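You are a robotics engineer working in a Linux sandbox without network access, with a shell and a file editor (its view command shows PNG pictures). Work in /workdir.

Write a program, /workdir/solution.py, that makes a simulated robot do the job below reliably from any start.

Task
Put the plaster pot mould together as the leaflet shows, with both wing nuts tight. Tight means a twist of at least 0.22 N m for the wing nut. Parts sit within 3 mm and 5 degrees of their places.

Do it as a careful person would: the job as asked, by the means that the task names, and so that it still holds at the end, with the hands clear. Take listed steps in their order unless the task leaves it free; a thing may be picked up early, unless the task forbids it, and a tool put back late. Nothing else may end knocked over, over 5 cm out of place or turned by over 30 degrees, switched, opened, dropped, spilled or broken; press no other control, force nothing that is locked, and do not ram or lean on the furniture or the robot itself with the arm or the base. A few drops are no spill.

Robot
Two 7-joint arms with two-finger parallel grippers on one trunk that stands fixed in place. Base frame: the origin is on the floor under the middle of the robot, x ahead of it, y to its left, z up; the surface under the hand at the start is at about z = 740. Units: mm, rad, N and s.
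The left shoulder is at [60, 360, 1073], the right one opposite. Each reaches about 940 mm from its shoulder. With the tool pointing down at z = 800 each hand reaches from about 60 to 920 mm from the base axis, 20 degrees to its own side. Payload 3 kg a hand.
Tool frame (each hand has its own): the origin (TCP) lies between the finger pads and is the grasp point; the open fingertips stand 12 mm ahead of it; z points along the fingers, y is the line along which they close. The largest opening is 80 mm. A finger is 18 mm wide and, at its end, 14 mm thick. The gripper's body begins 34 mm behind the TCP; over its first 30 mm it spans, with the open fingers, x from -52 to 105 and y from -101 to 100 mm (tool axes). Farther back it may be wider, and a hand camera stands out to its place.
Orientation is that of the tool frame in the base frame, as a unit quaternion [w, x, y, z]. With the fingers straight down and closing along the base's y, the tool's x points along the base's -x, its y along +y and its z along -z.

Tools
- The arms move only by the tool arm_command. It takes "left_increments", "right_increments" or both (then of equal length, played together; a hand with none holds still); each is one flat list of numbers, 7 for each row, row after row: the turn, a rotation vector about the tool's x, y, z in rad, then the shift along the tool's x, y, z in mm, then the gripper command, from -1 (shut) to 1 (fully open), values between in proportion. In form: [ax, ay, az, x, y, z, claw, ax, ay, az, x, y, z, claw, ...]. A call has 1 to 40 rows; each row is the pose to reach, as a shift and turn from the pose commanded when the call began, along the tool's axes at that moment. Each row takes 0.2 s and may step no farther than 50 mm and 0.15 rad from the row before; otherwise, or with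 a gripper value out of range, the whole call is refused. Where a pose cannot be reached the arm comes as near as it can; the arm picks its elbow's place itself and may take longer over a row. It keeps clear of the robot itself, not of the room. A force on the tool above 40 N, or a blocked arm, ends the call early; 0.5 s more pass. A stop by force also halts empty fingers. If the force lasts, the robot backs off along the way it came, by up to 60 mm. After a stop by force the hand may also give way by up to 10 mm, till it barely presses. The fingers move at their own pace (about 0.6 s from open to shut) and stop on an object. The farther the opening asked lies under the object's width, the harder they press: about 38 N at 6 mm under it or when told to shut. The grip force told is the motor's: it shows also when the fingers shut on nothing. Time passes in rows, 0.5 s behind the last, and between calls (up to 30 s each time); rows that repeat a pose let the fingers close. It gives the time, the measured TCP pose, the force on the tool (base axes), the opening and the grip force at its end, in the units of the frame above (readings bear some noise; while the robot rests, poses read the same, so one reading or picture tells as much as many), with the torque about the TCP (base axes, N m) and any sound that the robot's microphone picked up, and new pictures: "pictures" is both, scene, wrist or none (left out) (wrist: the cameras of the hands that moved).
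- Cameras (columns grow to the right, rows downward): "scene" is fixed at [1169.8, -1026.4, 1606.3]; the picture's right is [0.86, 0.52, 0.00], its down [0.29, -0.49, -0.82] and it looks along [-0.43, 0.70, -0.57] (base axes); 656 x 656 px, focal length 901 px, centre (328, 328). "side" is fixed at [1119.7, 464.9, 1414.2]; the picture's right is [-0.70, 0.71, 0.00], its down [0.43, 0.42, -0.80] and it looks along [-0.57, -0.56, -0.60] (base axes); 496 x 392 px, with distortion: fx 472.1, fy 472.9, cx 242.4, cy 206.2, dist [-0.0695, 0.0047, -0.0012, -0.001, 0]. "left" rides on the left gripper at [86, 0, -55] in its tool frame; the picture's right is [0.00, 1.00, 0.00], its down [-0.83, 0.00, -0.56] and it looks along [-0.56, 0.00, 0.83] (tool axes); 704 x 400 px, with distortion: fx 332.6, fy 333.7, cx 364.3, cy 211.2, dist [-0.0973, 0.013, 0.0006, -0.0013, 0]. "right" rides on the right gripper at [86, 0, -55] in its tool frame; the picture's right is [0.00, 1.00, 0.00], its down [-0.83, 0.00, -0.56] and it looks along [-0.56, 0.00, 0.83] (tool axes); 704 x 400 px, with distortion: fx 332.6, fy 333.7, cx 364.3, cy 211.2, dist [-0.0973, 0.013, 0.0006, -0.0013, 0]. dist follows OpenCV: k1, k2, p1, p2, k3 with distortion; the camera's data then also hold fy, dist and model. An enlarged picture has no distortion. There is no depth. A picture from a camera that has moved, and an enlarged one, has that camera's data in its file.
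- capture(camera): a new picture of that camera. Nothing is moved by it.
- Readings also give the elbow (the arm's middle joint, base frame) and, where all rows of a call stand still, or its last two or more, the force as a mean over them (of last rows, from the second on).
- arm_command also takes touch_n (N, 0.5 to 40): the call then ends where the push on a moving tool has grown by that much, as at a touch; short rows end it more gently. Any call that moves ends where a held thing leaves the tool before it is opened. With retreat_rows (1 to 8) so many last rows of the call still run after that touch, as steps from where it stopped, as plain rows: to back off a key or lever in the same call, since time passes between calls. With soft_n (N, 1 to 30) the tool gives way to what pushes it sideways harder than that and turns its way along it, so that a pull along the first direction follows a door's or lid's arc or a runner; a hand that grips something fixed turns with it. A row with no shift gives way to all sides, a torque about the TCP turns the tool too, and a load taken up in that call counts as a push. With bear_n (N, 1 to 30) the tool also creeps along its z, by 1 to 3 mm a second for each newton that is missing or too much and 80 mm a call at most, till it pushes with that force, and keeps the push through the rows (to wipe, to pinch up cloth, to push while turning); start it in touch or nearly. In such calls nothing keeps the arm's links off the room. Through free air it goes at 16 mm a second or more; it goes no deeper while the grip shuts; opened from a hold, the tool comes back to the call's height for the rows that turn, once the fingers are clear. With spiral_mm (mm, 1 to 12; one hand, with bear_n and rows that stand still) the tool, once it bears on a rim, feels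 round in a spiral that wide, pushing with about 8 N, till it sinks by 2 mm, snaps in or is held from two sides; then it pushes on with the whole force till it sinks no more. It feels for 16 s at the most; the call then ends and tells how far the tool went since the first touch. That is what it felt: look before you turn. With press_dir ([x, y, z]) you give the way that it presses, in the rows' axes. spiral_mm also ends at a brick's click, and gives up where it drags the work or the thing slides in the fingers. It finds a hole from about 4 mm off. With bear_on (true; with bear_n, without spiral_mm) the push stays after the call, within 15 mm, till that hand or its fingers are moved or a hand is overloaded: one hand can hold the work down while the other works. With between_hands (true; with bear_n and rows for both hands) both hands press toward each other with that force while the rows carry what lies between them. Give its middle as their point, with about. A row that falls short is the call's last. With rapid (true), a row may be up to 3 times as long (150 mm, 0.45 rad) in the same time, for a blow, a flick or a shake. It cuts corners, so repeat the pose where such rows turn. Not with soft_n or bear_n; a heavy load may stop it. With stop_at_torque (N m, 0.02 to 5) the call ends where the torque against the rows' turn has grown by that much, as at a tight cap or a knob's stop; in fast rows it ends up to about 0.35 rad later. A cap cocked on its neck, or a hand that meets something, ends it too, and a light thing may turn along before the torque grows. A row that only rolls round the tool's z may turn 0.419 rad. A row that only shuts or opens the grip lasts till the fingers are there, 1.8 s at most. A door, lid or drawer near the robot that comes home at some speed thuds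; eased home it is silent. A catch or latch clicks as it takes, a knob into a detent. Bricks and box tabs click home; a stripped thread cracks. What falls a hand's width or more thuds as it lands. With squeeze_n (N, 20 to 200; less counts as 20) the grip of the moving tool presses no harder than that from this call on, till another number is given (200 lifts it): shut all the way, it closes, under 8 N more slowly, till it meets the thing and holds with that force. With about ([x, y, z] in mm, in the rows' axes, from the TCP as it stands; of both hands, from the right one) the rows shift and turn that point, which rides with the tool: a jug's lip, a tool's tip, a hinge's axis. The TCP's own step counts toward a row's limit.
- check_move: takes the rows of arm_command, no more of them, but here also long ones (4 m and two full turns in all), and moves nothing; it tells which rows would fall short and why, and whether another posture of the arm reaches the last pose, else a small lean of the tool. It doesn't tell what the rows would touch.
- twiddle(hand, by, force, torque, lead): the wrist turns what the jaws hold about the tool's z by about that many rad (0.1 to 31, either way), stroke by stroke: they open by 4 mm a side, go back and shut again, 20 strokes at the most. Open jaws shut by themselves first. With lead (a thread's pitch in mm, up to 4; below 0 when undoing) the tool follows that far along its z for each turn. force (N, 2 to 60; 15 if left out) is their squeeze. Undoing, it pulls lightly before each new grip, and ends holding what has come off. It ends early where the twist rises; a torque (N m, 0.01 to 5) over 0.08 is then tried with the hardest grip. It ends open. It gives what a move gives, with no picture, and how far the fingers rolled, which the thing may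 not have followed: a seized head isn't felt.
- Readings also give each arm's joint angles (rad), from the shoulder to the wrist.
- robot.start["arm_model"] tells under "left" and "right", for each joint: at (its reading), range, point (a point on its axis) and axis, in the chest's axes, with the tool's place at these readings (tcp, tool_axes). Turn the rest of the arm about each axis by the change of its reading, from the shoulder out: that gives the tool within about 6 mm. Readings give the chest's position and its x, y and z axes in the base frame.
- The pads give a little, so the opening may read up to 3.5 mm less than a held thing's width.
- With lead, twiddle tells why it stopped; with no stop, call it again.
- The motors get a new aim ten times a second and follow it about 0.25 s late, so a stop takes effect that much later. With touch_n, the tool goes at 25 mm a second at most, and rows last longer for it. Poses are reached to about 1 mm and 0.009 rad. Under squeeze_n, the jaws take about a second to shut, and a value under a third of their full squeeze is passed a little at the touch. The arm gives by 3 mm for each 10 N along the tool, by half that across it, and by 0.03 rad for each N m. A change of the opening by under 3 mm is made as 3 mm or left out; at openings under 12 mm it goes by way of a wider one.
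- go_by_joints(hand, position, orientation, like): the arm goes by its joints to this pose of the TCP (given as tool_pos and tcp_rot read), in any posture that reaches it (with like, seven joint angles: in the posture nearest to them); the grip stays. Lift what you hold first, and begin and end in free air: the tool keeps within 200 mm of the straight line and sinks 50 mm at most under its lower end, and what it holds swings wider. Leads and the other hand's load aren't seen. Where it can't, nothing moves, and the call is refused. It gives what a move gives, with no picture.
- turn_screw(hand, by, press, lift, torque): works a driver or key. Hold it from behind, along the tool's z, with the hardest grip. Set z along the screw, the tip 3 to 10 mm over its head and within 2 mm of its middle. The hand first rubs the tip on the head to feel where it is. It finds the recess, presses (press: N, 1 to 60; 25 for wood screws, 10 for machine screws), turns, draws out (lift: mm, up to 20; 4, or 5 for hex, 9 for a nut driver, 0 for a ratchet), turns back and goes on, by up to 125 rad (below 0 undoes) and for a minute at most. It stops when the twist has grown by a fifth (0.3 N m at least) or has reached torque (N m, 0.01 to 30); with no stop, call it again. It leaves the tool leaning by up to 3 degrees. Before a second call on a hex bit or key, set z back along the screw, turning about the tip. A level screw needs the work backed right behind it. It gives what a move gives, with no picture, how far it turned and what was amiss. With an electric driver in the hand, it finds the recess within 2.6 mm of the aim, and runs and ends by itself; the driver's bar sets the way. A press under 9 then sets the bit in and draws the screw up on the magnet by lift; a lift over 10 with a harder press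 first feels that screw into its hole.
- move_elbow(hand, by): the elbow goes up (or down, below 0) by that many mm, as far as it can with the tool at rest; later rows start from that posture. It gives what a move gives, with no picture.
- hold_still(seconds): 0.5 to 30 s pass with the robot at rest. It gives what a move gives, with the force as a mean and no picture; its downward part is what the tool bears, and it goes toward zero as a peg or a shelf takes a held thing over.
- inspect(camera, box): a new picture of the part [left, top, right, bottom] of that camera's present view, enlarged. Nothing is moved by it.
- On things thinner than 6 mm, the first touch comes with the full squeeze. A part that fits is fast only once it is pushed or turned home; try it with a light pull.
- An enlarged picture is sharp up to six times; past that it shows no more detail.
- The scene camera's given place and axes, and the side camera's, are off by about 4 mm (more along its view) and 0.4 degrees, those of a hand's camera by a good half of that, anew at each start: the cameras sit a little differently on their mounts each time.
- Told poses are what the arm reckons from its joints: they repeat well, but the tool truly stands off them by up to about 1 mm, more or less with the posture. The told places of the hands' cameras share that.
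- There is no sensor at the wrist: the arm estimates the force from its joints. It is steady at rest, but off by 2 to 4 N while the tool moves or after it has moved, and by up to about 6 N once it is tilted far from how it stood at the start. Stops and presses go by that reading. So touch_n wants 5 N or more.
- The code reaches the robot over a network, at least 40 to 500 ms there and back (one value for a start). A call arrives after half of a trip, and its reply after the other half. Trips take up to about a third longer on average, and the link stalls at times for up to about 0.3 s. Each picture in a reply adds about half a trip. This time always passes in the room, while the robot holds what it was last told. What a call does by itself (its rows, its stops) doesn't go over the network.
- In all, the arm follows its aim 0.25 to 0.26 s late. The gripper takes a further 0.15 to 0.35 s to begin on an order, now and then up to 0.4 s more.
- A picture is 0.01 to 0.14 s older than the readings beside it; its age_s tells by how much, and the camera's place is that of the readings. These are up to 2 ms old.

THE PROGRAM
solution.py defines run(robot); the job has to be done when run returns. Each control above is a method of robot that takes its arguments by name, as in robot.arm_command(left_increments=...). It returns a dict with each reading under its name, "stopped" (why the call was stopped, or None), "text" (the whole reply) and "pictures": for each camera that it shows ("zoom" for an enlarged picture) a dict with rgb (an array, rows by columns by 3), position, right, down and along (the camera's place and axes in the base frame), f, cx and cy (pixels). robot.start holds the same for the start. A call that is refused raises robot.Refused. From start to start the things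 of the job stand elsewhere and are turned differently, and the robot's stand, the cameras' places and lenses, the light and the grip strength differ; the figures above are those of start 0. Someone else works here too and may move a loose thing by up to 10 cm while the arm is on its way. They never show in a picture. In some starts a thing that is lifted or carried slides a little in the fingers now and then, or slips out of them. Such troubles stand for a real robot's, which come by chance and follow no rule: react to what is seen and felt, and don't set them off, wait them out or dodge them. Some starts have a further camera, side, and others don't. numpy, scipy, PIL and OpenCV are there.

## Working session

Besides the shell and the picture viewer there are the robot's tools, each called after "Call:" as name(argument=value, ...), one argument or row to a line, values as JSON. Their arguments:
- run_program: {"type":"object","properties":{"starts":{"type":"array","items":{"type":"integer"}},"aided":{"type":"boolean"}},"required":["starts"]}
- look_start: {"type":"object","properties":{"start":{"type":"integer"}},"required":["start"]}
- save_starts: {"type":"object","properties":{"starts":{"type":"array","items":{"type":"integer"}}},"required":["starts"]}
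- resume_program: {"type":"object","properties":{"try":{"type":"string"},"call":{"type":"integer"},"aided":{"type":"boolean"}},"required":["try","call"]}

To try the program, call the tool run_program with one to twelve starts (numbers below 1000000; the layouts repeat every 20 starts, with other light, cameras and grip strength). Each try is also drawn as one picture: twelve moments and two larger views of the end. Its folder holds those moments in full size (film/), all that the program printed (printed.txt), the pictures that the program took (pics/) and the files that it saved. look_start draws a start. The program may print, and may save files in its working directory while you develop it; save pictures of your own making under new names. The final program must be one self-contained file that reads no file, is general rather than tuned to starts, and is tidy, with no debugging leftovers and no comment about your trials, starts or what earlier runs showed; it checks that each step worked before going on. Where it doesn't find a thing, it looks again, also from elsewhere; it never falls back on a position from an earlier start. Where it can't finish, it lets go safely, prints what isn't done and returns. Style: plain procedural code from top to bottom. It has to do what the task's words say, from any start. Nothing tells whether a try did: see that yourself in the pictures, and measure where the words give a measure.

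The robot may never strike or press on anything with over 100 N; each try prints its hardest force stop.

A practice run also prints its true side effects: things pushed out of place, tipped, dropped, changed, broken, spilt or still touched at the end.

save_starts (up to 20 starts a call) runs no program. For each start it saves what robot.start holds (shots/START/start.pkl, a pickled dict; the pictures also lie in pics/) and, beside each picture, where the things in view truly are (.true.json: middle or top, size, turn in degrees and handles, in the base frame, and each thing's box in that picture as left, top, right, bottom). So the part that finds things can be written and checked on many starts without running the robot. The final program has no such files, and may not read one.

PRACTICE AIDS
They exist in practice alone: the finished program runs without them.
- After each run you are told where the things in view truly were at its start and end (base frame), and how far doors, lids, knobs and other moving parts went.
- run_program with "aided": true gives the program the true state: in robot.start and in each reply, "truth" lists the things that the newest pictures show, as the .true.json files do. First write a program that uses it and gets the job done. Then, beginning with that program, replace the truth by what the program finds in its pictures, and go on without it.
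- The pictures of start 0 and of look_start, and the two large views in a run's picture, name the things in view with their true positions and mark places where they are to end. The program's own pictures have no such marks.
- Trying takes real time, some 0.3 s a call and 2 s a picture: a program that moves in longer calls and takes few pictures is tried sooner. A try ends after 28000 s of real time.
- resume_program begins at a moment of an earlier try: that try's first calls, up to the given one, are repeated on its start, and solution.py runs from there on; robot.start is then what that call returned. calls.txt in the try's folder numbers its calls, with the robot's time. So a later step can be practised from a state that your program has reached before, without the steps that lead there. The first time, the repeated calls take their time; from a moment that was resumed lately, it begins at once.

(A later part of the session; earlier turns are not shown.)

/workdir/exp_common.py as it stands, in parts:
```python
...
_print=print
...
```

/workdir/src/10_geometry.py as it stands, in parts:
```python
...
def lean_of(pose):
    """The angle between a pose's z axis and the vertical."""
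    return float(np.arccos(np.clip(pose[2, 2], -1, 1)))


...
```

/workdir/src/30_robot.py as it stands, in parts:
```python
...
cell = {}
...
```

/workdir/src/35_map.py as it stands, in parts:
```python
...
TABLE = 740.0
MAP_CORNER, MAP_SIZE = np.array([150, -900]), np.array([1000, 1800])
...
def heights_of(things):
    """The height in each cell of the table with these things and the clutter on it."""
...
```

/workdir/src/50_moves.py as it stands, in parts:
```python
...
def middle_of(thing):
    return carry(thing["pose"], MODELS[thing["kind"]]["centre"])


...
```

```bash
cd /workdir; cat src/60_nuts.py src/90_main.py exp_common.py
```

```text
# ---------------------------------------------------------------- the wing nuts

PITCH, THREAD_START, NUT_GRIP, WINGS_FREE, TIGHT = 1.25, 7.5, 14.8, 56.0, 0.45


def height_of(nut):
    """How high a nut on its stud is above the plate."""
    return nut["place"][2, 3] - NUT_LEVEL


def note_on_stud(nut, pose):
    """Takes a nut's height and turn from a pose, and the rest from its stud."""
    seen = inverse(cell["base"]["pose"]) @ pose
    nut["place"] = shift([np.sign(seen[0, 3]) * STUD_X, 0, seen[2, 3]]) @ turn(Z * yaw_of(seen))
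    nut["pose"] = cell["base"]["pose"] @ nut["place"]


def see_nut(hand, nut):
    """Measures the height and the turn of a nut on its stud, and where the mould now stands."""
    view = take_view(hand, carry(nut["pose"], box((-36, 36), (-36, 36), (-8, 22))))
    if not refit_mould([view]):
        raise Setback("the mould is no longer where it was")
    fits = [fit(MODELS["nut"], nut["pose"] @ turn(Z * lag), [view], 2.5, spread=(0.3, 0.3, 2, 0.01, 0.01, 0.15))
            for lag in (-0.25, 0, 0.25, 0.5, 0.75)]
    pose, quality = max(fits, key=lambda result: result[1])
    note("nut", dict(nut, pose=pose), [view], q=quality, high=(inverse(cell["base"]["pose"]) @ pose)[2, 3] - NUT_LEVEL,
         off=pose[:2, 3] - nut["pose"][:2, 3], lag=wrapped(yaw_of(pose) - yaw_of(nut["pose"])))
    if quality < 0.4 or np.linalg.norm(pose[:2, 3] - nut["pose"][:2, 3]) > 2.5:
        raise Setback("a wing nut isn't to be seen on its stud")
    note_on_stud(nut, pose)


def room_to_turn(hand, tools):
    """About how far the wrist can turn a nut on from each of these tool poses."""
    return HANDED[hand] * rolls_for(hand, tools) + 2.5


def stroke_start(hand, nut):
    """The tool pose across the nut's boss from which the wrist has room for half a turn."""
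    tools = [shift(nut["pose"][:3, 3] + Z * (NUT_GRIP - min(height_of(nut), 0))) @ turn(Z * yaw) @ DOWN
             for yaw in yaw_of(nut["pose"]) + np.array([0, np.pi])]
    return tools[np.abs(room_to_turn(hand, tools) - 3.6).argmin()]


def regrip(hand, nut):
    """Lets go of a nut, turns back round it and grips it for the next stroke."""
    here, start = tool_pose(hand), stroke_start(hand, nut)
    back = np.subtract(*room_to_turn(hand, [here, start]))
    way = [here, *straight(here, start @ turn(-Z * back)), *rolled(start @ turn(-Z * back), back), start]
    if play(hand, way + [start] * 2, [WINGS_FREE] * len(way) + [0] * 2) or not 13.5 < opening_of(hand) < 21:
        note("regrip", hand=hand)
        raise Setback("the fingers missed the wing nut")


def stroke(hand, nut, most, step, **options):
    """Grips a nut anew and turns it on by so much at most. Gives how far the hand turned and why it stopped."""
    regrip(hand, nut)
    start = tool_pose(hand)
    angle = min(most, room_to_turn(hand, [start])[0])
    stopped = play(hand, rolled(start, angle, step), **options)
    turned = angle / 2 + wrapped(yaw_of(start @ DOWN) - yaw_of(tool_pose(hand) @ DOWN) - angle / 2)
    note_on_stud(nut, shift(-Z * PITCH * turned / (2 * np.pi)) @ nut["pose"] @ turn(-Z * turned))
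    note("stroke", hand=hand, turned=turned, high=height_of(nut), s=stopped and stopped[-40:])
    return turned, stopped


def start_thread(hand, nut):
    """Gives the held nut, which touches the tip of its stud, its first turn under a light push."""
    here, top = tool_pose(hand), nut["pose"][2, 3]
    angle = min(room_to_turn(hand, [here])[0], 4.7)
    stopped = play(hand, rolled(here, angle, 0.2), bear_n=4)
    note("thread", nut, hand=hand, sank=top - nut["pose"][2, 3], angle=angle, s=stopped)
    measure_load(hand)
    stud = cell["base"]["pose"] @ cell["move"]["place"]
    if stopped or np.linalg.norm(nut["pose"][:2, 3] - stud[:2, 3]) > 2.5 or nut["pose"][2, 3] > stud[2, 3] + 0.7:
        raise Setback("the thread didn't take")
    cell["load"] = None
    note_on_stud(nut, nut["pose"])
    nut["hand"] = hand


def run_down(nut, leave=0.5):
    """Turns a nut down its stud till it is so high above the plate, and sees that it follows."""
    hand, stalls = nut["hand"], 0
    while height_of(nut) > leave + 0.15:
        before = height_of(nut)
        for _ in range(1 if before > 6 else 3):
            left = (height_of(nut) - leave) / PITCH * 2 * np.pi
            if left > 0.5 and stroke(hand, nut, min(left, np.pi), 0.4, **({"bear_n": 4} if before > 6 or stalls else {}))[1]:
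                raise Setback("a wing nut jams on its stud")
        expected = height_of(nut)
        see_nut(hand, nut)
        stalls = stalls + 1 if height_of(nut) - expected > max(0.45, 0.6 * (before - expected)) else 0
        if stalls > 2:
            raise Setback("a wing nut doesn't run down its stud")


def reach_nut(nut):
    """Brings the open fingers down round a nut on its stud."""
    hand = nut["hand"]
    travel(hand, shift(Z * 28) @ stroke_start(hand, nut), WINGS_FREE)
    see_nut(hand, nut)
    settle_at(hand, shift(Z * 22) @ stroke_start(hand, nut))
    if press_to(hand, stroke_start(hand, nut), step=5) > 2.5:
        raise Setback("the fingers don't get round the wing nut")


def tighten(nut):
    """Turns a nut on till its wings bear on the fingers and resist firmly. Gives how far it turned."""
    hand, total = nut["hand"], 0.0
    reach_nut(nut)
    for _ in range(12):
        turned, stopped = stroke(hand, nut, 1.55, 0.04, stop_at_torque=TIGHT)
        expected = yaw_of(nut["pose"])
        see_nut(hand, nut)
        lag = wrapped(yaw_of(nut["pose"]) - expected, np.pi)
        total += turned - lag
        note("tighten", hand=hand, total=total, lag=lag)
        if stopped and lag > 0.25:
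            probe(hand)
            draw_off(hand, WINGS_FREE)
            return total
    raise Setback("a wing nut turns without getting tight")


# ---------------------------------------------------------------- the job

NUT_REACH = 775.0


def draw_base_near():
    """Slides the base along its length by its near stud, if the far one is at the end of both arms' reach."""
    base = cell["base"]
    studs = sorted((carry(base["pose"], [k * STUD_X, 0, STUD_TOP - 14]) for k in BOTH), key=lambda stud: stud[0])
    maps, way = height_maps(without=base), unit(studs[0] - studs[1])
    rim = carry(base["pose"], MODELS["base"]["skin"])
    pulls = [pull for pull in range(0, 43, 3) if not pull or gaps_under(rim + pull * way, maps, (7,))[0] > -1]
    pull = min(pulls, key=lambda pull: max(NUT_REACH, min(np.linalg.norm((studs[1] + pull * way - shoulder)[:2])
                                                          for shoulder in SHOULDERS.values())))
    if pull < 9:
        return
    tools = np.array([shift(studs[0]) @ turn(Z * (yaw_of(base["pose"]) + k * QUARTER)) @ DOWN for k in range(4)])
    costs = np.array([effort_of(hand, tools) + crowding_of(hand, tools, np.full(4, 8), maps, 12)
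                      + crowding_of(hand, shift(pull * way) @ tools, np.full(4, 8), maps, 12) for hand in HANDS])
    side, best = np.unravel_index(costs.argmin(), costs.shape)
    hand, tool = HANDS[side], tools[best]
    travel(hand, shift(Z * 45) @ tool, 32)
    if press_to(hand, tool, step=5) < 2.5:
        set_opening(hand, 0)
        note("stud", hand=hand, pull=pull)
        if opening_of(hand) > 4:
            start = tool_pose(hand)
            glide(hand, shift(pull * way) @ start, step=4, touch_n=25)
            put_at(base, tool_pose(hand) @ inverse(start) @ base["pose"])
    draw_off(hand, 32)
    locate(base)


def free_goals(kind):
    """The places on the base that still lack a part of this kind, in each turn in which it may sit there."""
    taken = [carry(part["place"], MODELS[kind]["centre"])[:2] for part in things_of(kind) if "place" in part]
    free = [place for place in PLACES[kind]
            if all(np.linalg.norm(carry(place, MODELS[kind]["centre"])[:2] - spot) > 10 for spot in taken)]
    if kind == "nut":
        return [like for place in free for like in spins_of(shift(Z * THREAD_START) @ place, 24)]
    return [like for place in free for like in likenesses(kind, place)]


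def recover():
    """After a setback: puts a part that is still held back where it came from, and measures the mould anew."""
    hand = cell["busy"]
    if cell["load"]:
        glide(hand, shift(Z * 15) @ tool_pose(hand), step=3, touch_n=15)
        set_down(hand, cell["move"]["start"])
    locate(cell["base"])


def persist(step, *arguments):
    """Does a step, again and again with a recovery after each setback, till it tells that it is done."""
    troubled = False
    for _ in range(10):
        try:
            checkpoint(step, arguments)
            if troubled:
                recover()
                troubled = False
            if step(*arguments):
                return
        except (Setback, cell["robot"].Refused) as setback:
            print(f"Trying again: {setback}.")
            troubled = True
    raise Unfinished("it went wrong too often")


def advance(part):
    """Moves a part once, to its place or on toward it. Tells whether it now is in its place."""
    locate(part)
    places = free_goals(part["kind"])
    there = min(places, key=lambda place: misplacement(part, place))
    if part["kind"] != "nut" and misplacement(part, there) < 1.5 and sits_right(part, there):
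        return True
    move = plan_move(part, [cell["base"]["pose"] @ place for place in places])
    if not move:
        raise Setback(f"there is no way to grip the {part['kind']}")
    note("plan " + xdesc(move))
    hand, move["place"] = move["hand"], inverse(cell["base"]["pose"]) @ move["end"]
    take(part, move)
    if not move["final"]:
        set_down(hand, move["end"])
        return False
    if part["kind"] == "nut":
        spins = spins_of(move["place"], 24)
        tools = [tool_for(cell["base"]["pose"] @ place) for place in spins]
        move["place"] = spins[np.abs(room_to_turn(hand, tools) - 4.7).argmin()]
    seat(hand, move["place"])
    if part["kind"] == "nut":
        start_thread(hand, part)
        return True
    let_go(hand)
    return sits_right(part, move["place"])


def screw_on(nut):
    """Puts a nut on a stud and runs it down to just above the plate. Tells whether it is there."""
    if "place" in nut:
        try:
            reach_nut(nut)
        except Setback:
            del nut["place"]
            raise
    elif not advance(nut):
        return False
    try:
        run_down(nut)
    finally:
        draw_off(nut["hand"], WINGS_FREE)
    return True


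def tighten_both():
    """Tightens the nuts in turn till the one that was tightened before the other turns no further."""
    nuts = things_of("nut")[::-1]
    for turn_number in range(8):
        turned = tighten(nuts[turn_number % 2])
        if turn_number > 1 and turned < 0.2:
            return True
    return False


def retire():
    """Lets go of whatever is held where it can't fall, and takes the hand away."""
    hand = cell["busy"]
    for step in (lambda: cell["load"] and set_down(hand, cell["move"]["start"]),
                 lambda: cell["load"] and let_go(hand),
                 lambda: hand and travel(hand, PARKED[hand], 80)):
        try:
            step()
        except (Setback, cell["robot"].Refused) as setback:
            print(f"While clearing the hands: {setback}.")


def run(robot):
    cell.update(robot=robot, readings=dict(robot.start), opening={hand: 80 for hand in HANDS}, busy="right", load=None,
                things=[], grips={}, moulds={}, tint={}, clutter=np.full(MAP_SIZE, 1015, np.float32))
    cell["mount"] = {hand: told_mount(hand) for hand in HANDS}
    left = ["base", *(kind for kind in PLACES for _ in PLACES[kind]), "tightening"]
    try:
        survey()
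        locate(cell["base"])
        draw_base_near()
        left.remove("base")
        for kind in PLACES:
            for part in things_of(kind):
                persist(screw_on if kind == "nut" else advance, part)
                left.remove(kind)
        persist(tighten_both)
        print("The mould is put together and both wing nuts are tight.")
    except (Unfinished, Setback, robot.Refused) as trouble:
        print(f"Stopped, because {trouble}. Not done: {', '.join(left)}.")
    retire()


import pickle,time
np.set_printoptions(precision=2,suppress=True,linewidth=150)
NAMES={'mould base':'base','plaster foot piece':'foot','drain pin':'pin','plaster side piece':'side','pouring plate':'plate','wing nut':'nut'}
def xinit(robot):
    cell.update(robot=robot,readings=dict(robot.start),opening={h:80 for h in HANDS})
    cell['mount']={h:told_mount(h) for h in HANDS}; cell['truth0']=robot.start.get('truth')
def xtruth(kind):
    out=[]
    for t in cell['truth0']:
        if NAMES.get(t['name'])==kind:
            out.append(shift(t['centre'])@turn(Z*np.radians(t['yaw']))@shift(-MODELS[kind]['centre']))
    return out
def lookpose(hand,p,dist,R):
    c=R@cell['mount'][hand]; return shift(np.array(p)-c[:3,3]-c[:3,2]*dist)@R
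def xsave(name,view,items=()):
    im=view['rgb'].copy()
    for m,T in items:
        for p in edges_in_view(m,T,view,[o for o in items if o[1] is not T],most=1500)[1]: cv2.circle(im,(int(round(p[0]*16)),int(round(p[1]*16))),8,(255,0,0),-1,cv2.LINE_AA,4)
    cv2.imwrite(name+'.png',im[...,::-1])
    pickle.dump({k:v for k,v in view.items() if k!='smooth'},open(name+'.pkl','wb'))
def xlook(hand,kind,T,name,reach=4,others=(),**kw):
    m=MODELS[kind]; v=take_view(hand,carry(T,m['corners']),margin=8)
    T2,q=fit(m,T,[v],reach,others,**kw); xsave(name,v,[(m,T2)]); print(name,'q %.2f'%q,T2[:3,3],'lean %.1f'%np.degrees(lean_of(T2)),'yaw %.1f'%np.degrees(np.arctan2(T2[1,0],T2[0,0]))); return T2
def st(hand,msg=''):
    r=cell['readings']; print(msg,'p',np.array(r[hand+'_tool_pos']),'F',force_on(hand),'Tz',r[hand+'_wrist_torque'][2],'gap',opening_of(hand),'gf',r[hand+'_grip_force'],r['stopped'] or '', {k:v for k,v in r.items() if 'sound' in k or 'heard' in k})
def xthings(truth):
    things=[]; cell['clutter']=np.full(MAP_SIZE,TABLE,np.float32)
    for t in truth:
        k=NAMES.get(t['name']) or {'leaflet':'leaflet'}.get(t['name'])
        if t['name']=='ware board': k='block board' if t['size'][0]<210 else 'rail board'
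        if t['name']=='tea towel':
            i,j=(np.array(t['centre'][:2])-MAP_CORNER).astype(int); cell['clutter'][i-100:i+100,j-80:j+80]=798
        if k:
            R=turn(Z*np.radians(t['yaw']))@turn(X*np.radians(t['tilt'] if t['tilt']>20 else 0))
            things.append({'kind':k,'pose':shift(t['centre'])@R@shift(-MODELS[k]['centre'])})
    cell['things']=things; cell.setdefault('grips',{})
def xdesc(m):
    a,b=m['start']@m['grip'],m['end']@m['grip']; L=lambda T:np.degrees(np.arccos(np.clip(-T[2,2],-1,1)))*np.sign(T[2,0]+1e-9)
    return '%s w%.0f g%s pitch %.0f>%.0f roll %.1f>%.1f %s %s lean %.0f'%(m['hand'][0],m['width'],m['grip'][:3,3].round(),L(a),L(b),*rolls_for(m['hand'],[a,b]),'FINAL' if m['final'] else 'stop',m['end'][:3,3].round(),np.degrees(lean_of(m['end'])))
def note(what,thing=None,views=(),**kw):
    n=cell['n']=cell.get('n',0)+1; s='%d t%.0f %s'%(n,cell['readings'].get('t',0),what)
    if thing:
        T=thing['pose']; s+=' %s %s yaw %.1f lean %.1f'%(thing['kind'],T[:3,3],np.degrees(np.arctan2(T[1,0],T[0,0])),np.degrees(lean_of(T)))
        for k,v in enumerate(views):
            if v: xsave('n%03d_%d_%s'%(n,k,thing['kind']),v,[(thing.get('model') or MODELS[thing['kind']],T)],thing['others'] if 'others' in thing else neighbours_of(thing))
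    h=kw.pop('hand',None)
    if h: r=cell['readings']; s+=' p %s F %s Tz %.2f gap %.1f'%(np.array(r[h+'_tool_pos']),force_on(h),r[h+'_wrist_torque'][2],opening_of(h))
    s=' '.join(' '.join([s,*['%s %s'%(k,np.round(v,2) if isinstance(v,(float,np.floating,np.ndarray)) else v) for k,v in kw.items()]]).split()); open('log.txt','a').write(s+'\n')
def xsave(name,view,items=(),others=()):
    im=view['rgb'].copy()
    for m,T in items:
        for p in edges_in_view(m,T,view,others,most=1500)[1]: cv2.circle(im,(int(round(p[0]*16)),int(round(p[1]*16))),8,(255,0,0),-1,cv2.LINE_AA,4)
    cv2.imwrite(name+'.jpg',im[...,::-1])
    pickle.dump({**{k:v for k,v in view.items() if k not in('smooth','blinds','tint')},'blinds':[b[1] for b in view['blinds']],'pose':items[0][1] if items else None},open(name+'.pkl','wb'))
def xresume(robot):
    pics={h:robot.capture(camera=h) for h in (*HANDS,'scene')}
    robot.start.update(robot.hold_still(seconds=0.5)); robot.start['pictures']={h:pics[h]['pictures'][h] for h in HANDS}
    xinit(robot); seen={}
    for p in pics.values():
        for t in p.get('truth',[]): seen[(t['name'],tuple(t['centre']))]=t
    xthings(list(seen.values())); cell.update(load=None,busy=None)
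def xupdate(th):
    c=[t for t in call('capture',camera='scene')['truth'] if NAMES.get(t['name'])==th['kind']]
    t=min(c,key=lambda t:np.linalg.norm(t['centre']-middle_of(th)))
    th['pose']=shift(t['centre'])@turn(Z*np.radians(t['yaw']))@shift(-MODELS[th['kind']]['centre'])

_call=call
def call(control,**a):
    cell['calls']=cell.get('calls',0)+1
    r=_call(control,**a); R=cell['readings']
    if control not in('inspect','capture'):
        h=a.get('hand') or ('left' if 'left_increments' in a else 'right' if 'right_increments' in a else cell['busy'] or 'left')
        open('trace.txt','a').write('%d t%.1f %s %s n%d %s p%s q%s F%s T%s gap%.1f %s %s\n'%(cell['calls'],R['t'],control,h,len(a.get(h+'_increments',()))//7,{k:v for k,v in a.items() if 'incr' not in k and k!='hand'} or '',np.array(R[h+'_tool_pos']),np.array(R[h+'_joint angles']),force_on(h),np.array(R[h+'_wrist_torque']),opening_of(h),(r['stopped'] or '')[:150],{k:v for k,v in r.items() if 'sound' in k or 'heard' in k} or ''))
    return r
_within=within_reach
def within_reach(hand,tools):
    ok=_within(hand,tools); cell['calls']+=1
    if not ok: note('unreachable %s %s'%(hand,tools[-1][:3,3]))
    return ok
_print=print
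def print(*a,**k):
    _print(*a,**k)
    if 'robot' in cell: open('log.txt','a').write('>>> '+' '.join(map(str,a))+'\n')
def checkpoint(step,args):
    if cell['load']: return
    r=cell['robot'].hold_still(seconds=0.5) if 0 else None
    st={k:v for k,v in cell.items() if k not in('robot','readings','moulds','grips','clutter','things','base')}
    st['things']=[{k:v for k,v in t.items() if k not in('mapped','cells','tops')} for t in cell['things']]; st['clutter']=cell['clutter'].astype(np.float16)
    st['lens']={h:{k:v for k,v in cell['robot'].start['pictures'][h].items()} for h in HANDS}
    note('checkpoint %s'%step.__name__,calls=cell['calls']); pickle.dump(st,open('state%03d.pkl'%cell['n'],'wb'))

def probe(hand):
    cell['probes']=cell.get('probes',0)+1
    if cell['probes']<3: return
    tz=lambda: cell['readings'][hand+'_wrist_torque'][2]; y0=yaw_of(tool_pose(hand)@DOWN); tr=[(0,tz())]
    for k in range(8):
        t=tool_pose(hand)@turn(Z*.012); play(hand,[t]*4); tr.append((y0-yaw_of(tool_pose(hand)@DOWN),tz()))
        if tz()-tr[0][1]>.45: break
    note('probe '+' '.join('%.3f:%.2f'%x for x in tr))
```

```bash
cd /workdir; cat exp_grip.py; echo ------; cat t_plan.py; echo ------; cat offl.py; echo ------; cat t_m.py | head -30; echo -----; cat t_det.py; for n in 2 3 12 14 6; do echo start $n; grep -v "survey\|calibrate" runs/025_start$n/log.txt 2>/dev/null| sed 's/ all \[.*//' | cut -c1-170 | tail -8; done
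```

```text
def precision(hand):
    out=open('prec.txt','a')
    def rel(rows,name,**o):
        nonlocal aim
        call('arm_command',**{hand+'_increments':[float(n) for r in rows for n in (*rotation_of(r),*r[:3,3],1.0)]},**o)
        aim=aim@rows[-1]; e=tool_pose(hand)[:3,3]-aim[:3,3]
        out.write('%s e%s rot%s F%s t%.1f\n'%(name,e,rotation_of(tool_pose(hand)@inverse(aim))*1000,force_on(hand),cell['readings']['t']))
    aim=tool_pose(hand); I=np.eye(4)
    for goal in (shift([600,100*HANDED[hand],900])@DOWN, shift([720,100*HANDED[hand],880])@turn(Z*1.5)@DOWN):
        rel([inverse(aim)@p for p in straight(aim,goal)]+[inverse(aim)@goal],'travel')
        for k in range(2): rel([I,I],'hold')
        call('hold_still',seconds=2); rel([I],'after still')
        for k in range(3): rel([shift(Z*4),shift(Z*4)],'down4')
        for d in (X*.5,X*.5,X*.5,-X*.5,-X*.5,-X*.5,Y*.5,Y*.5,Y*.5,-Y*.5,-Y*.5,-Y*.5): rel([shift(d)]*2,'lat %s'%d)
        rel([shift(-Z*12)]*2,'up12')
        for k in range(3):
            rel(rolled(I,np.pi*HANDED[hand]*-1*(1 if goal[0,3]<700 else HANDED[hand]))if 0 else rolled(I,1.5),'roll+'); rel([I,I],'hold'); rel(rolled(I,-1.5),'roll-'); rel([I,I],'hold')
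        for k in range(2): rel([shift(Z*z) for z in (2,4,6,8)],'touch',touch_n=7); rel([shift(-Z*8)]*2,'up')
    out.close()
def wing_grip(nut,pitch,along_nut,clear,squeeze):
    N=nut['pose']; best=None; maps=height_maps(without=nut)
    for hand in HANDS:
        for way in BOTH:
            y=unit(N[:3,0]*[1,1,0])*way; out=unit(N[:3,2]*[1,1,0]); z=-Z*np.cos(pitch)-out*np.sin(pitch)
            tool=shift(carry(N,[0,0,along_nut])); tool[:3,:3]=np.column_stack([np.cross(y,z),y,z])
            low=finger_points(tool[None],50)[0][:,2].min(); ground=maps[2][cells_under(finger_points(tool[None],50)[0][::7])].max()
            ground=min(ground,carry(N,MODELS['nut']['corners'])[:,2].min()+.01) 
            d=(low-ground-clear)/z[2]; tool=shift(-z*d)@tool
            c=effort_of(hand,tool[None])[0]+crowding_of(hand,(shift(Z*1.5)@tool)[None],np.array([43.]),maps)[0]
            if np.isfinite(c) and (best is None or c<best[0]): best=(c,hand,tool)
    if best is None: note('no grip',pitch=pitch); return
    c,hand,tool=best; grip=inverse(N)@tool; height=N[2,3]
    travel(hand,shift(way_out(tool)*45)@tool,56)
    view=take_view(hand,outline_of(nut),margin=8); refit(nut,[view],3,(1,1,.3,.005,.005,.02))
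    tool=shift(Z*(height-nut['pose'][2,3]))@nut['pose']@grip
    settle_at(hand,shift(Z*25)@tool); short=press_to(hand,tool,step=4)
    note('at',nut,[take_view(hand,outline_of(nut),margin=20)],hand=hand,pitch=pitch,along=along_nut,clear=clear,sq=squeeze,g=grip[:3,3],err=tool_pose(hand)[:3,3]-tool[:3,3])
    play(hand,[tool_pose(hand)]*(2 if squeeze>100 else 8),[0]*8,squeeze_n=squeeze)
    note('shut',nut,[take_view(hand,outline_of(nut),margin=20)],hand=hand)
    g=inverse(tool_pose(hand))@nut['pose']; at=tool_pose(hand)
    glide(hand,shift(Z*12)@at,step=6)
    note('lifted',dict(nut,pose=tool_pose(hand)@g),[take_view(hand,carry(tool_pose(hand)@g,MODELS['nut']['corners']),margin=20)],hand=hand)
    press_to(hand,at,step=4); draw_off(hand,56)
def run(robot):
    cell.update(robot=robot, readings=dict(robot.start), opening={hand: 80 for hand in HANDS}, busy="right", load=None,
                things=[], grips={}, moulds={}, tint={}, clutter=np.full(MAP_SIZE, 1015, np.float32))
    cell["mount"] = {hand: told_mount(hand) for hand in HANDS}
    if robot.start.get('truth') is not None and not any(t['name']=='wing nut' and t['tilt']>20 for t in robot.start['truth']):
        precision('left'); return
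    survey()
    nut=max(things_of('nut'),key=lambda n:lean_of(n['pose']))
    for args in ((0,16,1,200),(.25,16,1,200),(.6,16,1,200),(.85,16,1,200),(.25,18,1,200),(.6,14,1,200),(.25,16,1,20),(.6,16,1,20)):
        try:
            locate(nut)
            if abs(lean_of(nut['pose'])-1.69)>.2: break
            wing_grip(nut,*args)
        except Setback as s: print(s)
------
exec(open('/workdir/offl.py').read())
within_reach=lambda h,t:True
cell['busy']=None
for n in map(int,sys.argv[1:]):
    F,cl=pickle.load(open('surveys/found%d.pkl'%n,'rb')); cell.update(things=F,clutter=cl.astype(np.float32),grips=cell.get('grips',{})); base=[t for t in F if t['kind']=='base'][0]; print('== start',n)
    for t in F:
        if t['kind'] not in PLACES: t['pose']=shift(Z*(TABLE-t['pose'][2,3]))@t['pose']
    if n in(8,10,18): base['pose']=shift(-40*base['pose'][:3,0]*np.sign(base['pose'][0,0]))@base['pose']
    B=base['pose']
    for kind,places in PLACES.items():
        free=list(places)
        for th in [t for t in cell['things'] if t['kind']==kind]:
            pts=carry(th['pose'],MODELS[kind]['skin']); th['pose']=shift(-Z*np.clip(gaps_under(pts,height_maps(th),(0,))[0],-2.5,2.5))@th['pose']
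            for leg in range(4):
                goals=[g for p in free for g in (spins_of(shift(Z*7.5)@B@p,24) if kind=='nut' else likenesses(kind,B@p))]
                t0=time.time(); m=plan_move(th,goals)
                if not m: print(kind,'NO PLAN',th['pose'][:3,3],np.degrees(lean_of(th['pose']))); break
                m['cost']=0; dt=time.time()-t0; d=xdesc(m)
                if dt>4 or not m['final'] or leg or abs((m['start']@m['grip'])[2,2])<.85 or abs((m['end']@m['grip'])[2,2])<.85: print(kind,'%.1fs'%dt,d)
                th['pose']=m['end']; cell['busy']=m['hand']
                if kind=='nut' and lean_of(m['end'])<.6 and not m['final']: th['pose']=standing(kind,0*X,[*middle_of(th)[:2],carry(th['pose'],MODELS[kind]['corners'])[:,2].min()],yaw_of(m['end']))
                if m['final']:
                    free.pop(int(np.argmin([np.linalg.norm(carry(B@p,MODELS[kind]['centre'])-carry(m['end'],MODELS[kind]['centre'])) for p in free]))); break
            else: print(kind,'LOOP')
------
"""offline helpers: load library, build things from truth"""
import glob,json,pickle,time,sys
src=''.join(open(f).read() for f in sorted(glob.glob('/workdir/src/*.py')))
exec(src); exec(open('/workdir/exp_common.py').read())
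def load_truth(n):
    out={}
    for f in glob.glob(f'/workdir/shots/{n}/pics/*.true.json'):
        t=json.load(open(f)); t=t if isinstance(t,list) else t.get('things',t)
        for x in t: out[(x['name'],tuple(x['centre']))]=x
    return list(out.values())
def revive(p):
    v={**p,**{k:x for k,x in make_view({'rgb':p['rgb'],'f':0,'cx':0,'cy':0},None).items() if k in('smooth','tint')}}; v['blinds']=[(FINGER,b) for b in p['blinds']]; return v
def loadview(f): return revive(pickle.load(open(f,'rb')))
def load_survey(n):
    d=pickle.load(open(f'/workdir/surveys/{n}.pkl','rb')); cell['mount']=d['mount']
    return [revive(p) for p in d['views']],d['truth'],d['fixed']
------
exec(open('/workdir/offl.py').read())
import glob
def load_state(f):
    st=pickle.load(open(f,'rb')); cell.update(st); cell.update(grips={},moulds={},clutter=st['clutter'].astype(np.float32)); cell['base']=things_of('base')[0]
note=lambda *a,**k: _print(a[0],a[1]['pose'][:3,3],np.degrees(yaw_of(a[1]['pose'])),k,xsave('tmp/m%d'%K,a[2][0],[(a[1]['model'],a[1]['pose'])],a[1]['others']) or '')
if __name__=='__main__':
    load_state('runs/023_start9/state074.pkl'); v=loadview('runs/023_start9/n082_0_side.pkl'); s=[t for t in things_of('side') if 'place' not in t][0]; s['pose']=v['pose']
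    K=0; t=time.time(); refit_mould([v]); _print(time.time()-t); t=time.time(); refit_mould([v]); _print(time.time()-t)
    load_state('runs/023_start4/state164.pkl')
    for K,n in enumerate((165,185,193),1):
        v=loadview('runs/023_start4/n%d_0_nut.pkl'%n); t=time.time(); refit_mould([v]); _print(time.time()-t)
-----
exec(open('/workdir/offl.py').read())
ORDER=['rail board','block board','base','plate','leaflet','foot','side','side','clutter','pin','pin','nut','nut']
for n in map(int,sys.argv[1:]):
    vs,truth,_=load_survey(n); xthings(truth); T=cell['things']; cell['things']=known=[]; cell['clutter'][:]=TABLE
    cell['tint']={h:table_tint([v for v in vs if v['hand']==h]) for h in HANDS}; t0=time.time(); s=''
    for k in ORDER:
        if k=='clutter': map_clutter(vs); continue
        c=search(k,vs,known,tries=8 if k in PLACES else 4); sc,p=c[0]
        m=carry(p,MODELS[k]['centre']); t=min([t for t in T if t['kind']==k],key=lambda t:np.linalg.norm(middle_of(t)-m)); d=np.linalg.norm(middle_of(t)-m)
        ang=lambda p,P:np.degrees(min(np.linalg.norm(rotation_of(inverse(p)@q)) for q in spins_of(P,SPINS[k])))
        a=ang(p,t['pose']); alt=[x for x,q in c if ang(q,p)>35 or np.linalg.norm(q[:3,3]-p[:3,3])>20]
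        s+=' %s %.2f(%.2f)'%(k[:2],sc,alt[0] if alt else 0)+('' if d<3.5 and a<14 else '[%.0f/%.0f L%.0f]'%(d,a,np.degrees(lean_of(p))))
        if k!='leaflet' or sc>0: known.append({'kind':k,'pose':p})
    print(n,'%.0fs'%(time.time()-t0),s,flush=True)
    cv2.imwrite('tmp/map%d.png'%n,((heights_of(known)-TABLE).clip(0,120)**.5*23).astype(np.uint8)[100:950])
    pickle.dump(([{'kind':t['kind'],'pose':t['pose']} for t in known],cell['clutter'].astype(np.float16)),open('surveys/found%d.pkl'%n,'wb'))
start 2
start 3
32 t179 close nut [ 571.98 -334.57 748.6 ] yaw -41.0 lean 97.0 merit 1.21 shown 0.62
33 t179 no grip pitch 0.25
34 t189 close nut [ 571.78 -334.26 748.47] yaw -40.9 lean 97.1 merit 1.14 shown 0.44
35 t189 no grip pitch 0.6
36 t198 close nut [ 571.55 -334.57 749.21] yaw -40.5 lean 96.9 merit 1.11 shown 0.46
37 t198 no grip pitch 0.25
38 t207 close nut [ 571.76 -334.14 748.34] yaw -40.8 lean 97.0 merit 1.14 shown 0.46
39 t207 no grip pitch 0.6
start 12
37 t234 no grip pitch 0.6
38 t245 close nut [ 630.19 -377.13 748.36] yaw -9.9 lean 96.7 merit 1.24 shown 0.66
39 t254 refit nut [ 630.33 -376.7 749.53] yaw -10.2 lean 96.9 q 0.6 by [0.14 0.42 0.1 ]
40 t260 at nut [ 630.33 -376.7 749.53] yaw -10.2 lean 96.9 p [ 627.4 -394.4 754.8] F [-0.7 0.9 -2.3] Tz 0.07 gap 56.0 pitch 0.25 along 16 clear 1 sq 20 g [ 1.65 7.01 16.9
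41 t264 shut nut [ 630.33 -376.7 749.53] yaw -10.2 lean 96.9 p [ 627.4 -394.3 754.8] F [-0.8 1. -2.3] Tz 0.06 gap 41.2
42 t266 lifted nut [ 630.3 -376. 760.92] yaw -10.2 lean 96.9 p [ 627.4 -393.6 766.2] F [-0.5 0. -2.9] Tz -0.25 gap 41.2
43 t283 close nut [ 631.01 -377.51 748.02] yaw -10.3 lean 97.1 merit 1.17 shown 0.57
44 t283 no grip pitch 0.6
start 14
29 t178 close nut [ 530.81 -259.94 749.09] yaw -35.9 lean 97.9 merit 1.11 shown 0.48
30 t178 no grip pitch 0.25
31 t188 close nut [ 530.65 -260.62 748.58] yaw -37.2 lean 97.4 merit 1.21 shown 0.57
32 t188 no grip pitch 0.6
33 t199 close nut [ 530.8 -260.12 749.03] yaw -36.6 lean 97.4 merit 1.16 shown 0.52
34 t199 no grip pitch 0.25
35 t209 close nut [ 530.76 -260.5 748.26] yaw -37.1 lean 97.3 merit 1.21 shown 0.57
36 t209 no grip pitch 0.6
start 6
23 t116 close nut [ 575.49 -207.71 748.19] yaw -91.7 lean 97.1 merit 1.09 shown 0.56
24 t116 no grip pitch 0.25
25 t126 close nut [ 575.47 -207.59 747.68] yaw -91.7 lean 96.0 merit 0.97 shown 0.41
26 t126 no grip pitch 0.6
27 t135 close nut [ 575.5 -207.46 748.21] yaw -91.7 lean 97.1 merit 1.08 shown 0.55
28 t135 no grip pitch 0.25
29 t144 close nut [ 575.33 -207.73 748.31] yaw -91.6 lean 96.8 merit 1.08 shown 0.55
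30 t144 no grip pitch 0.6
```

```bash
cd /workdir; ls runs | grep 025; for d in runs/025_start*; do echo $d; grep "shut\|at nut\|close nut" $d/log.txt 2>/dev/null | sed 's/ F \[[^]]*\]//; s/ Tz [-0-9.]*//' | cut -c1-200 | head -14; done
```

```text
025_start12
025_start14
025_start3
025_start4
025_start6
runs/025_start12
15 t91 close nut [ 629.63 -378.1 747.95] yaw -10.5 lean 96.6 merit 1.17 shown 0.61
17 t100 at nut [ 629.57 -378.49 749.16] yaw -10.9 lean 96.7 p [ 627.4 -394.3 753. ] gap 56.0 pitch 0 along 16 clear 1 sq 200 g [ 1.28 5.51 15.35] err [ 0.41 -0.12 -0.26]
18 t102 shut nut [ 629.57 -378.49 749.16] yaw -10.9 lean 96.7 p [ 627.5 -394.1 753.1] gap 41.2
20 t118 close nut [ 627. -373.09 747.79] yaw 5.0 lean 94.7 merit 0.61 shown 0.15
22 t142 close nut [ 630.38 -377.27 748.5 ] yaw -10.2 lean 96.7 merit 1.24 shown 0.66
24 t156 at nut [ 630.17 -376.57 749.46] yaw -10.5 lean 96.9 p [ 628. -394.2 754.4] gap 56.0 pitch 0.25 along 16 clear 1 sq 200 g [ 1.7 6.98 16.97] err [ 0.55 -0.13 -0.13]
25 t159 shut nut [ 630.17 -376.57 749.46] yaw -10.5 lean 96.9 p [ 627.7 -393.9 754.6] gap 40.9
27 t177 close nut [ 630.3 -377.52 748.82] yaw -10.2 lean 96.7 merit 1.24 shown 0.66
29 t187 close nut [ 630.45 -377.33 748.43] yaw -10.3 lean 96.8 merit 1.2 shown 0.63
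31 t198 close nut [ 630.51 -377.19 748.25] yaw -10.3 lean 96.8 merit 1.23 shown 0.66
33 t212 at nut [ 630.45 -376.62 749.35] yaw -10.4 lean 96.9 p [ 628.1 -395.8 754.6] gap 55.7 pitch 0.25 along 18 clear 1 sq 200 g [ 1.76 7.26 18.99] err [0.65 0.34 0.05]
34 t215 shut nut [ 630.45 -376.62 749.35] yaw -10.4 lean 96.9 p [ 627.6 -396. 754.8] gap 40.3
36 t234 close nut [ 630.44 -377.09 748.12] yaw -9.8 lean 96.8 merit 1.22 shown 0.65
38 t245 close nut [ 630.19 -377.13 748.36] yaw -9.9 lean 96.7 merit 1.24 shown 0.66
runs/025_start14
15 t91 close nut [ 525.11 -260.05 747.91] yaw -78.4 lean 97.3 merit 1.19 shown 0.51
17 t102 at nut [ 524.07 -260.41 749.03] yaw -78.1 lean 97.3 p [ 508.2 -263.3 754.2] gap 56.0 pitch 0 along 16 clear 1 sq 200 g [-1.39 5.66 15.25] err [-0.25 -0.1 0.89]
18 t105 shut nut [ 524.07 -260.41 749.03] yaw -78.1 lean 97.3 p [ 508.2 -263.2 753.8] gap 41.0
20 t121 close nut [ 524.46 -260.42 747.81] yaw -78.3 lean 97.0 merit 1.16 shown 0.43
22 t139 at nut [ 525.03 -260.66 749.23] yaw -78.9 lean 97.0 p [ 507.6 -263.7 755.3] gap 56.0 pitch 0.25 along 16 clear 1 sq 200 g [-1.78 7.08 16.93] err [ 0.04 -0.19 0.7 ]
23 t142 shut nut [ 525.03 -260.66 749.23] yaw -78.9 lean 97.0 p [ 508.1 -263.6 755.3] gap 10.4
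25 t157 close nut [ 530.88 -260.47 748.37] yaw -37.3 lean 97.3 merit 1.19 shown 0.53
27 t167 close nut [ 530.76 -260.42 748.69] yaw -37.1 lean 97.3 merit 1.19 shown 0.55
29 t178 close nut [ 530.81 -259.94 749.09] yaw -35.9 lean 97.9 merit 1.11 shown 0.48
31 t188 close nut [ 530.65 -260.62 748.58] yaw -37.2 lean 97.4 merit 1.21 shown 0.57
33 t199 close nut [ 530.8 -260.12 749.03] yaw -36.6 lean 97.4 merit 1.16 shown 0.52
35 t209 close nut [ 530.76 -260.5 748.26] yaw -37.1 lean 97.3 merit 1.21 shown 0.57
runs/025_start3
15 t81 close nut [ 572.77 -342.12 749.14] yaw 1.3 lean 97.1 merit 1.1 shown 0.57
17 t89 at nut [ 573. -342.51 749.08] yaw 0.9 lean 97.1 p [ 573.9 -358.8 752.9] gap 55.9 pitch 0 along 16 clear 1 sq 200 g [ 1.34 5.65 15.28] err [ 0.18 -0.43 -0.41]
18 t91 shut nut [ 573. -342.51 749.08] yaw 0.9 lean 97.1 p [ 573.9 -358.7 753. ] gap 41.2
20 t104 close nut [ 573.11 -341.82 748.43] yaw 1.8 lean 96.7 merit 1.17 shown 0.66
22 t119 at nut [ 573.15 -341.14 749.5 ] yaw 1.3 lean 96.8 p [ 573.9 -359.3 754.2] gap 55.9 pitch 0.25 along 16 clear 1 sq 200 g [ 1.58 7.02 16.96] err [-0.11 -0.48 -0.37]
23 t121 shut nut [ 573.15 -341.14 749.5 ] yaw 1.3 lean 96.8 p [ 573.7 -359.3 754.2] gap 41.2
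25 t137 close nut [ 572.83 -341.85 748.48] yaw 1.6 lean 96.8 merit 1.17 shown 0.66
27 t151 at nut [ 572.8 -340.87 749.14] yaw 1.1 lean 96.9 p [ 574. -361.6 755.5] gap 55.8 pitch 0.6 along 16 clear 1 sq 200 g [ 1.81 7.8 20.18] err [0.2 0.24 0.55]
28 t153 shut nut [ 572.8 -340.87 749.14] yaw 1.1 lean 96.9 p [ 573.3 -361.9 755.4] gap 10.9
30 t170 close nut [ 571.78 -334.68 748.39] yaw -41.1 lean 97.2 merit 1.2 shown 0.65
32 t179 close nut [ 571.98 -334.57 748.6 ] yaw -41.0 lean 97.0 merit 1.21 shown 0.62
34 t189 close nut [ 571.78 -334.26 748.47] yaw -40.9 lean 97.1 merit 1.14 shown 0.44
36 t198 close nut [ 571.55 -334.57 749.21] yaw -40.5 lean 96.9 merit 1.11 shown 0.46
38 t207 close nut [ 571.76 -334.14 748.34] yaw -40.8 lean 97.0 merit 1.14 shown 0.46
runs/025_start4
runs/025_start6
15 t80 close nut [ 575.49 -207.66 748.38] yaw -91.4 lean 97.4 merit 1.09 shown 0.57
17 t89 close nut [ 575.39 -207.76 748.5 ] yaw -91.7 lean 97.1 merit 1.09 shown 0.55
19 t98 close nut [ 575.51 -207.61 748.16] yaw -91.6 lean 97.1 merit 1.1 shown 0.57
21 t107 close nut [ 575.46 -207.82 748.32] yaw -91.7 lean 97.0 merit 1.08 shown 0.54
23 t116 close nut [ 575.49 -207.71 748.19] yaw -91.7 lean 97.1 merit 1.09 shown 0.56
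25 t126 close nut [ 575.47 -207.59 747.68] yaw -91.7 lean 96.0 merit 0.97 shown 0.41
27 t135 close nut [ 575.5 -207.46 748.21] yaw -91.7 lean 97.1 merit 1.08 shown 0.55
29 t144 close nut [ 575.33 -207.73 748.31] yaw -91.6 lean 96.8 merit 1.08 shown 0.55
```

```bash
cd /workdir; cat > t_lay.py <<'E'
exec(open('/workdir/offl.py').read())
ims=[]
for n in map(int,sys.argv[1:]):
    F,cl=pickle.load(open('surveys/found%d.pkl'%n,'rb')); cell.update(things=F,clutter=cl.astype(np.float32))
    for t in F:
        if t['kind']=='nut' and lean_of(t['pose'])>.3:
            H=heights_of(F); c=(middle_of(t)[:2]-MAP_CORNER).astype(int); a=((H[c[0]-70:c[0]+70,c[1]-70:c[1]+70]-TABLE).clip(0,60)**.5*32).astype(np.uint8)
            a=cv2.resize(a[::-1,::-1],None,fx=2,fy=2,interpolation=0); cv2.putText(a,'%d L%.0f'%(n,np.degrees(lean_of(t['pose']))),(5,20),0,.6,255,1); ims.append(a)
            _print(n,t['pose'][:3,3],np.degrees(lean_of(t['pose'])),'roll',np.degrees(np.arcsin(t['pose'][2,0])))
while len(ims)%4: ims.append(0*ims[0])
cv2.imwrite('tmp/lay.png',np.vstack([np.hstack(ims[i:i+4]) for i in range(0,len(ims),4)]))
E
OMP_NUM_THREADS=1 python3 t_lay.py $(seq 0 19)
```

```text
2 [ 564.79 -114.88  749.4 ] 96.7596869437076 roll -9.160847363358567
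2 [ 619.22 -225.97  747.96] 96.04982303510886 roll 6.624294785266413
3 [ 572.22 -341.79  749.27] 95.93492950532244 roll 8.40116795175268
6 [ 575.37 -208.21  748.64] 98.87134711789011 roll 11.438803606654908
7 [ 568.26 -151.12  749.6 ] 99.20930231826001 roll -2.72957519751736
12 [ 629.98 -378.04  748.48] 95.56544656977734 roll 4.881858260934959
13 [458.76 320.1  746.09] 40.84358787917842 roll -40.59625957663748
14 [ 524.43 -259.95  748.62] 98.64856268805153 roll -11.307884007842732
```

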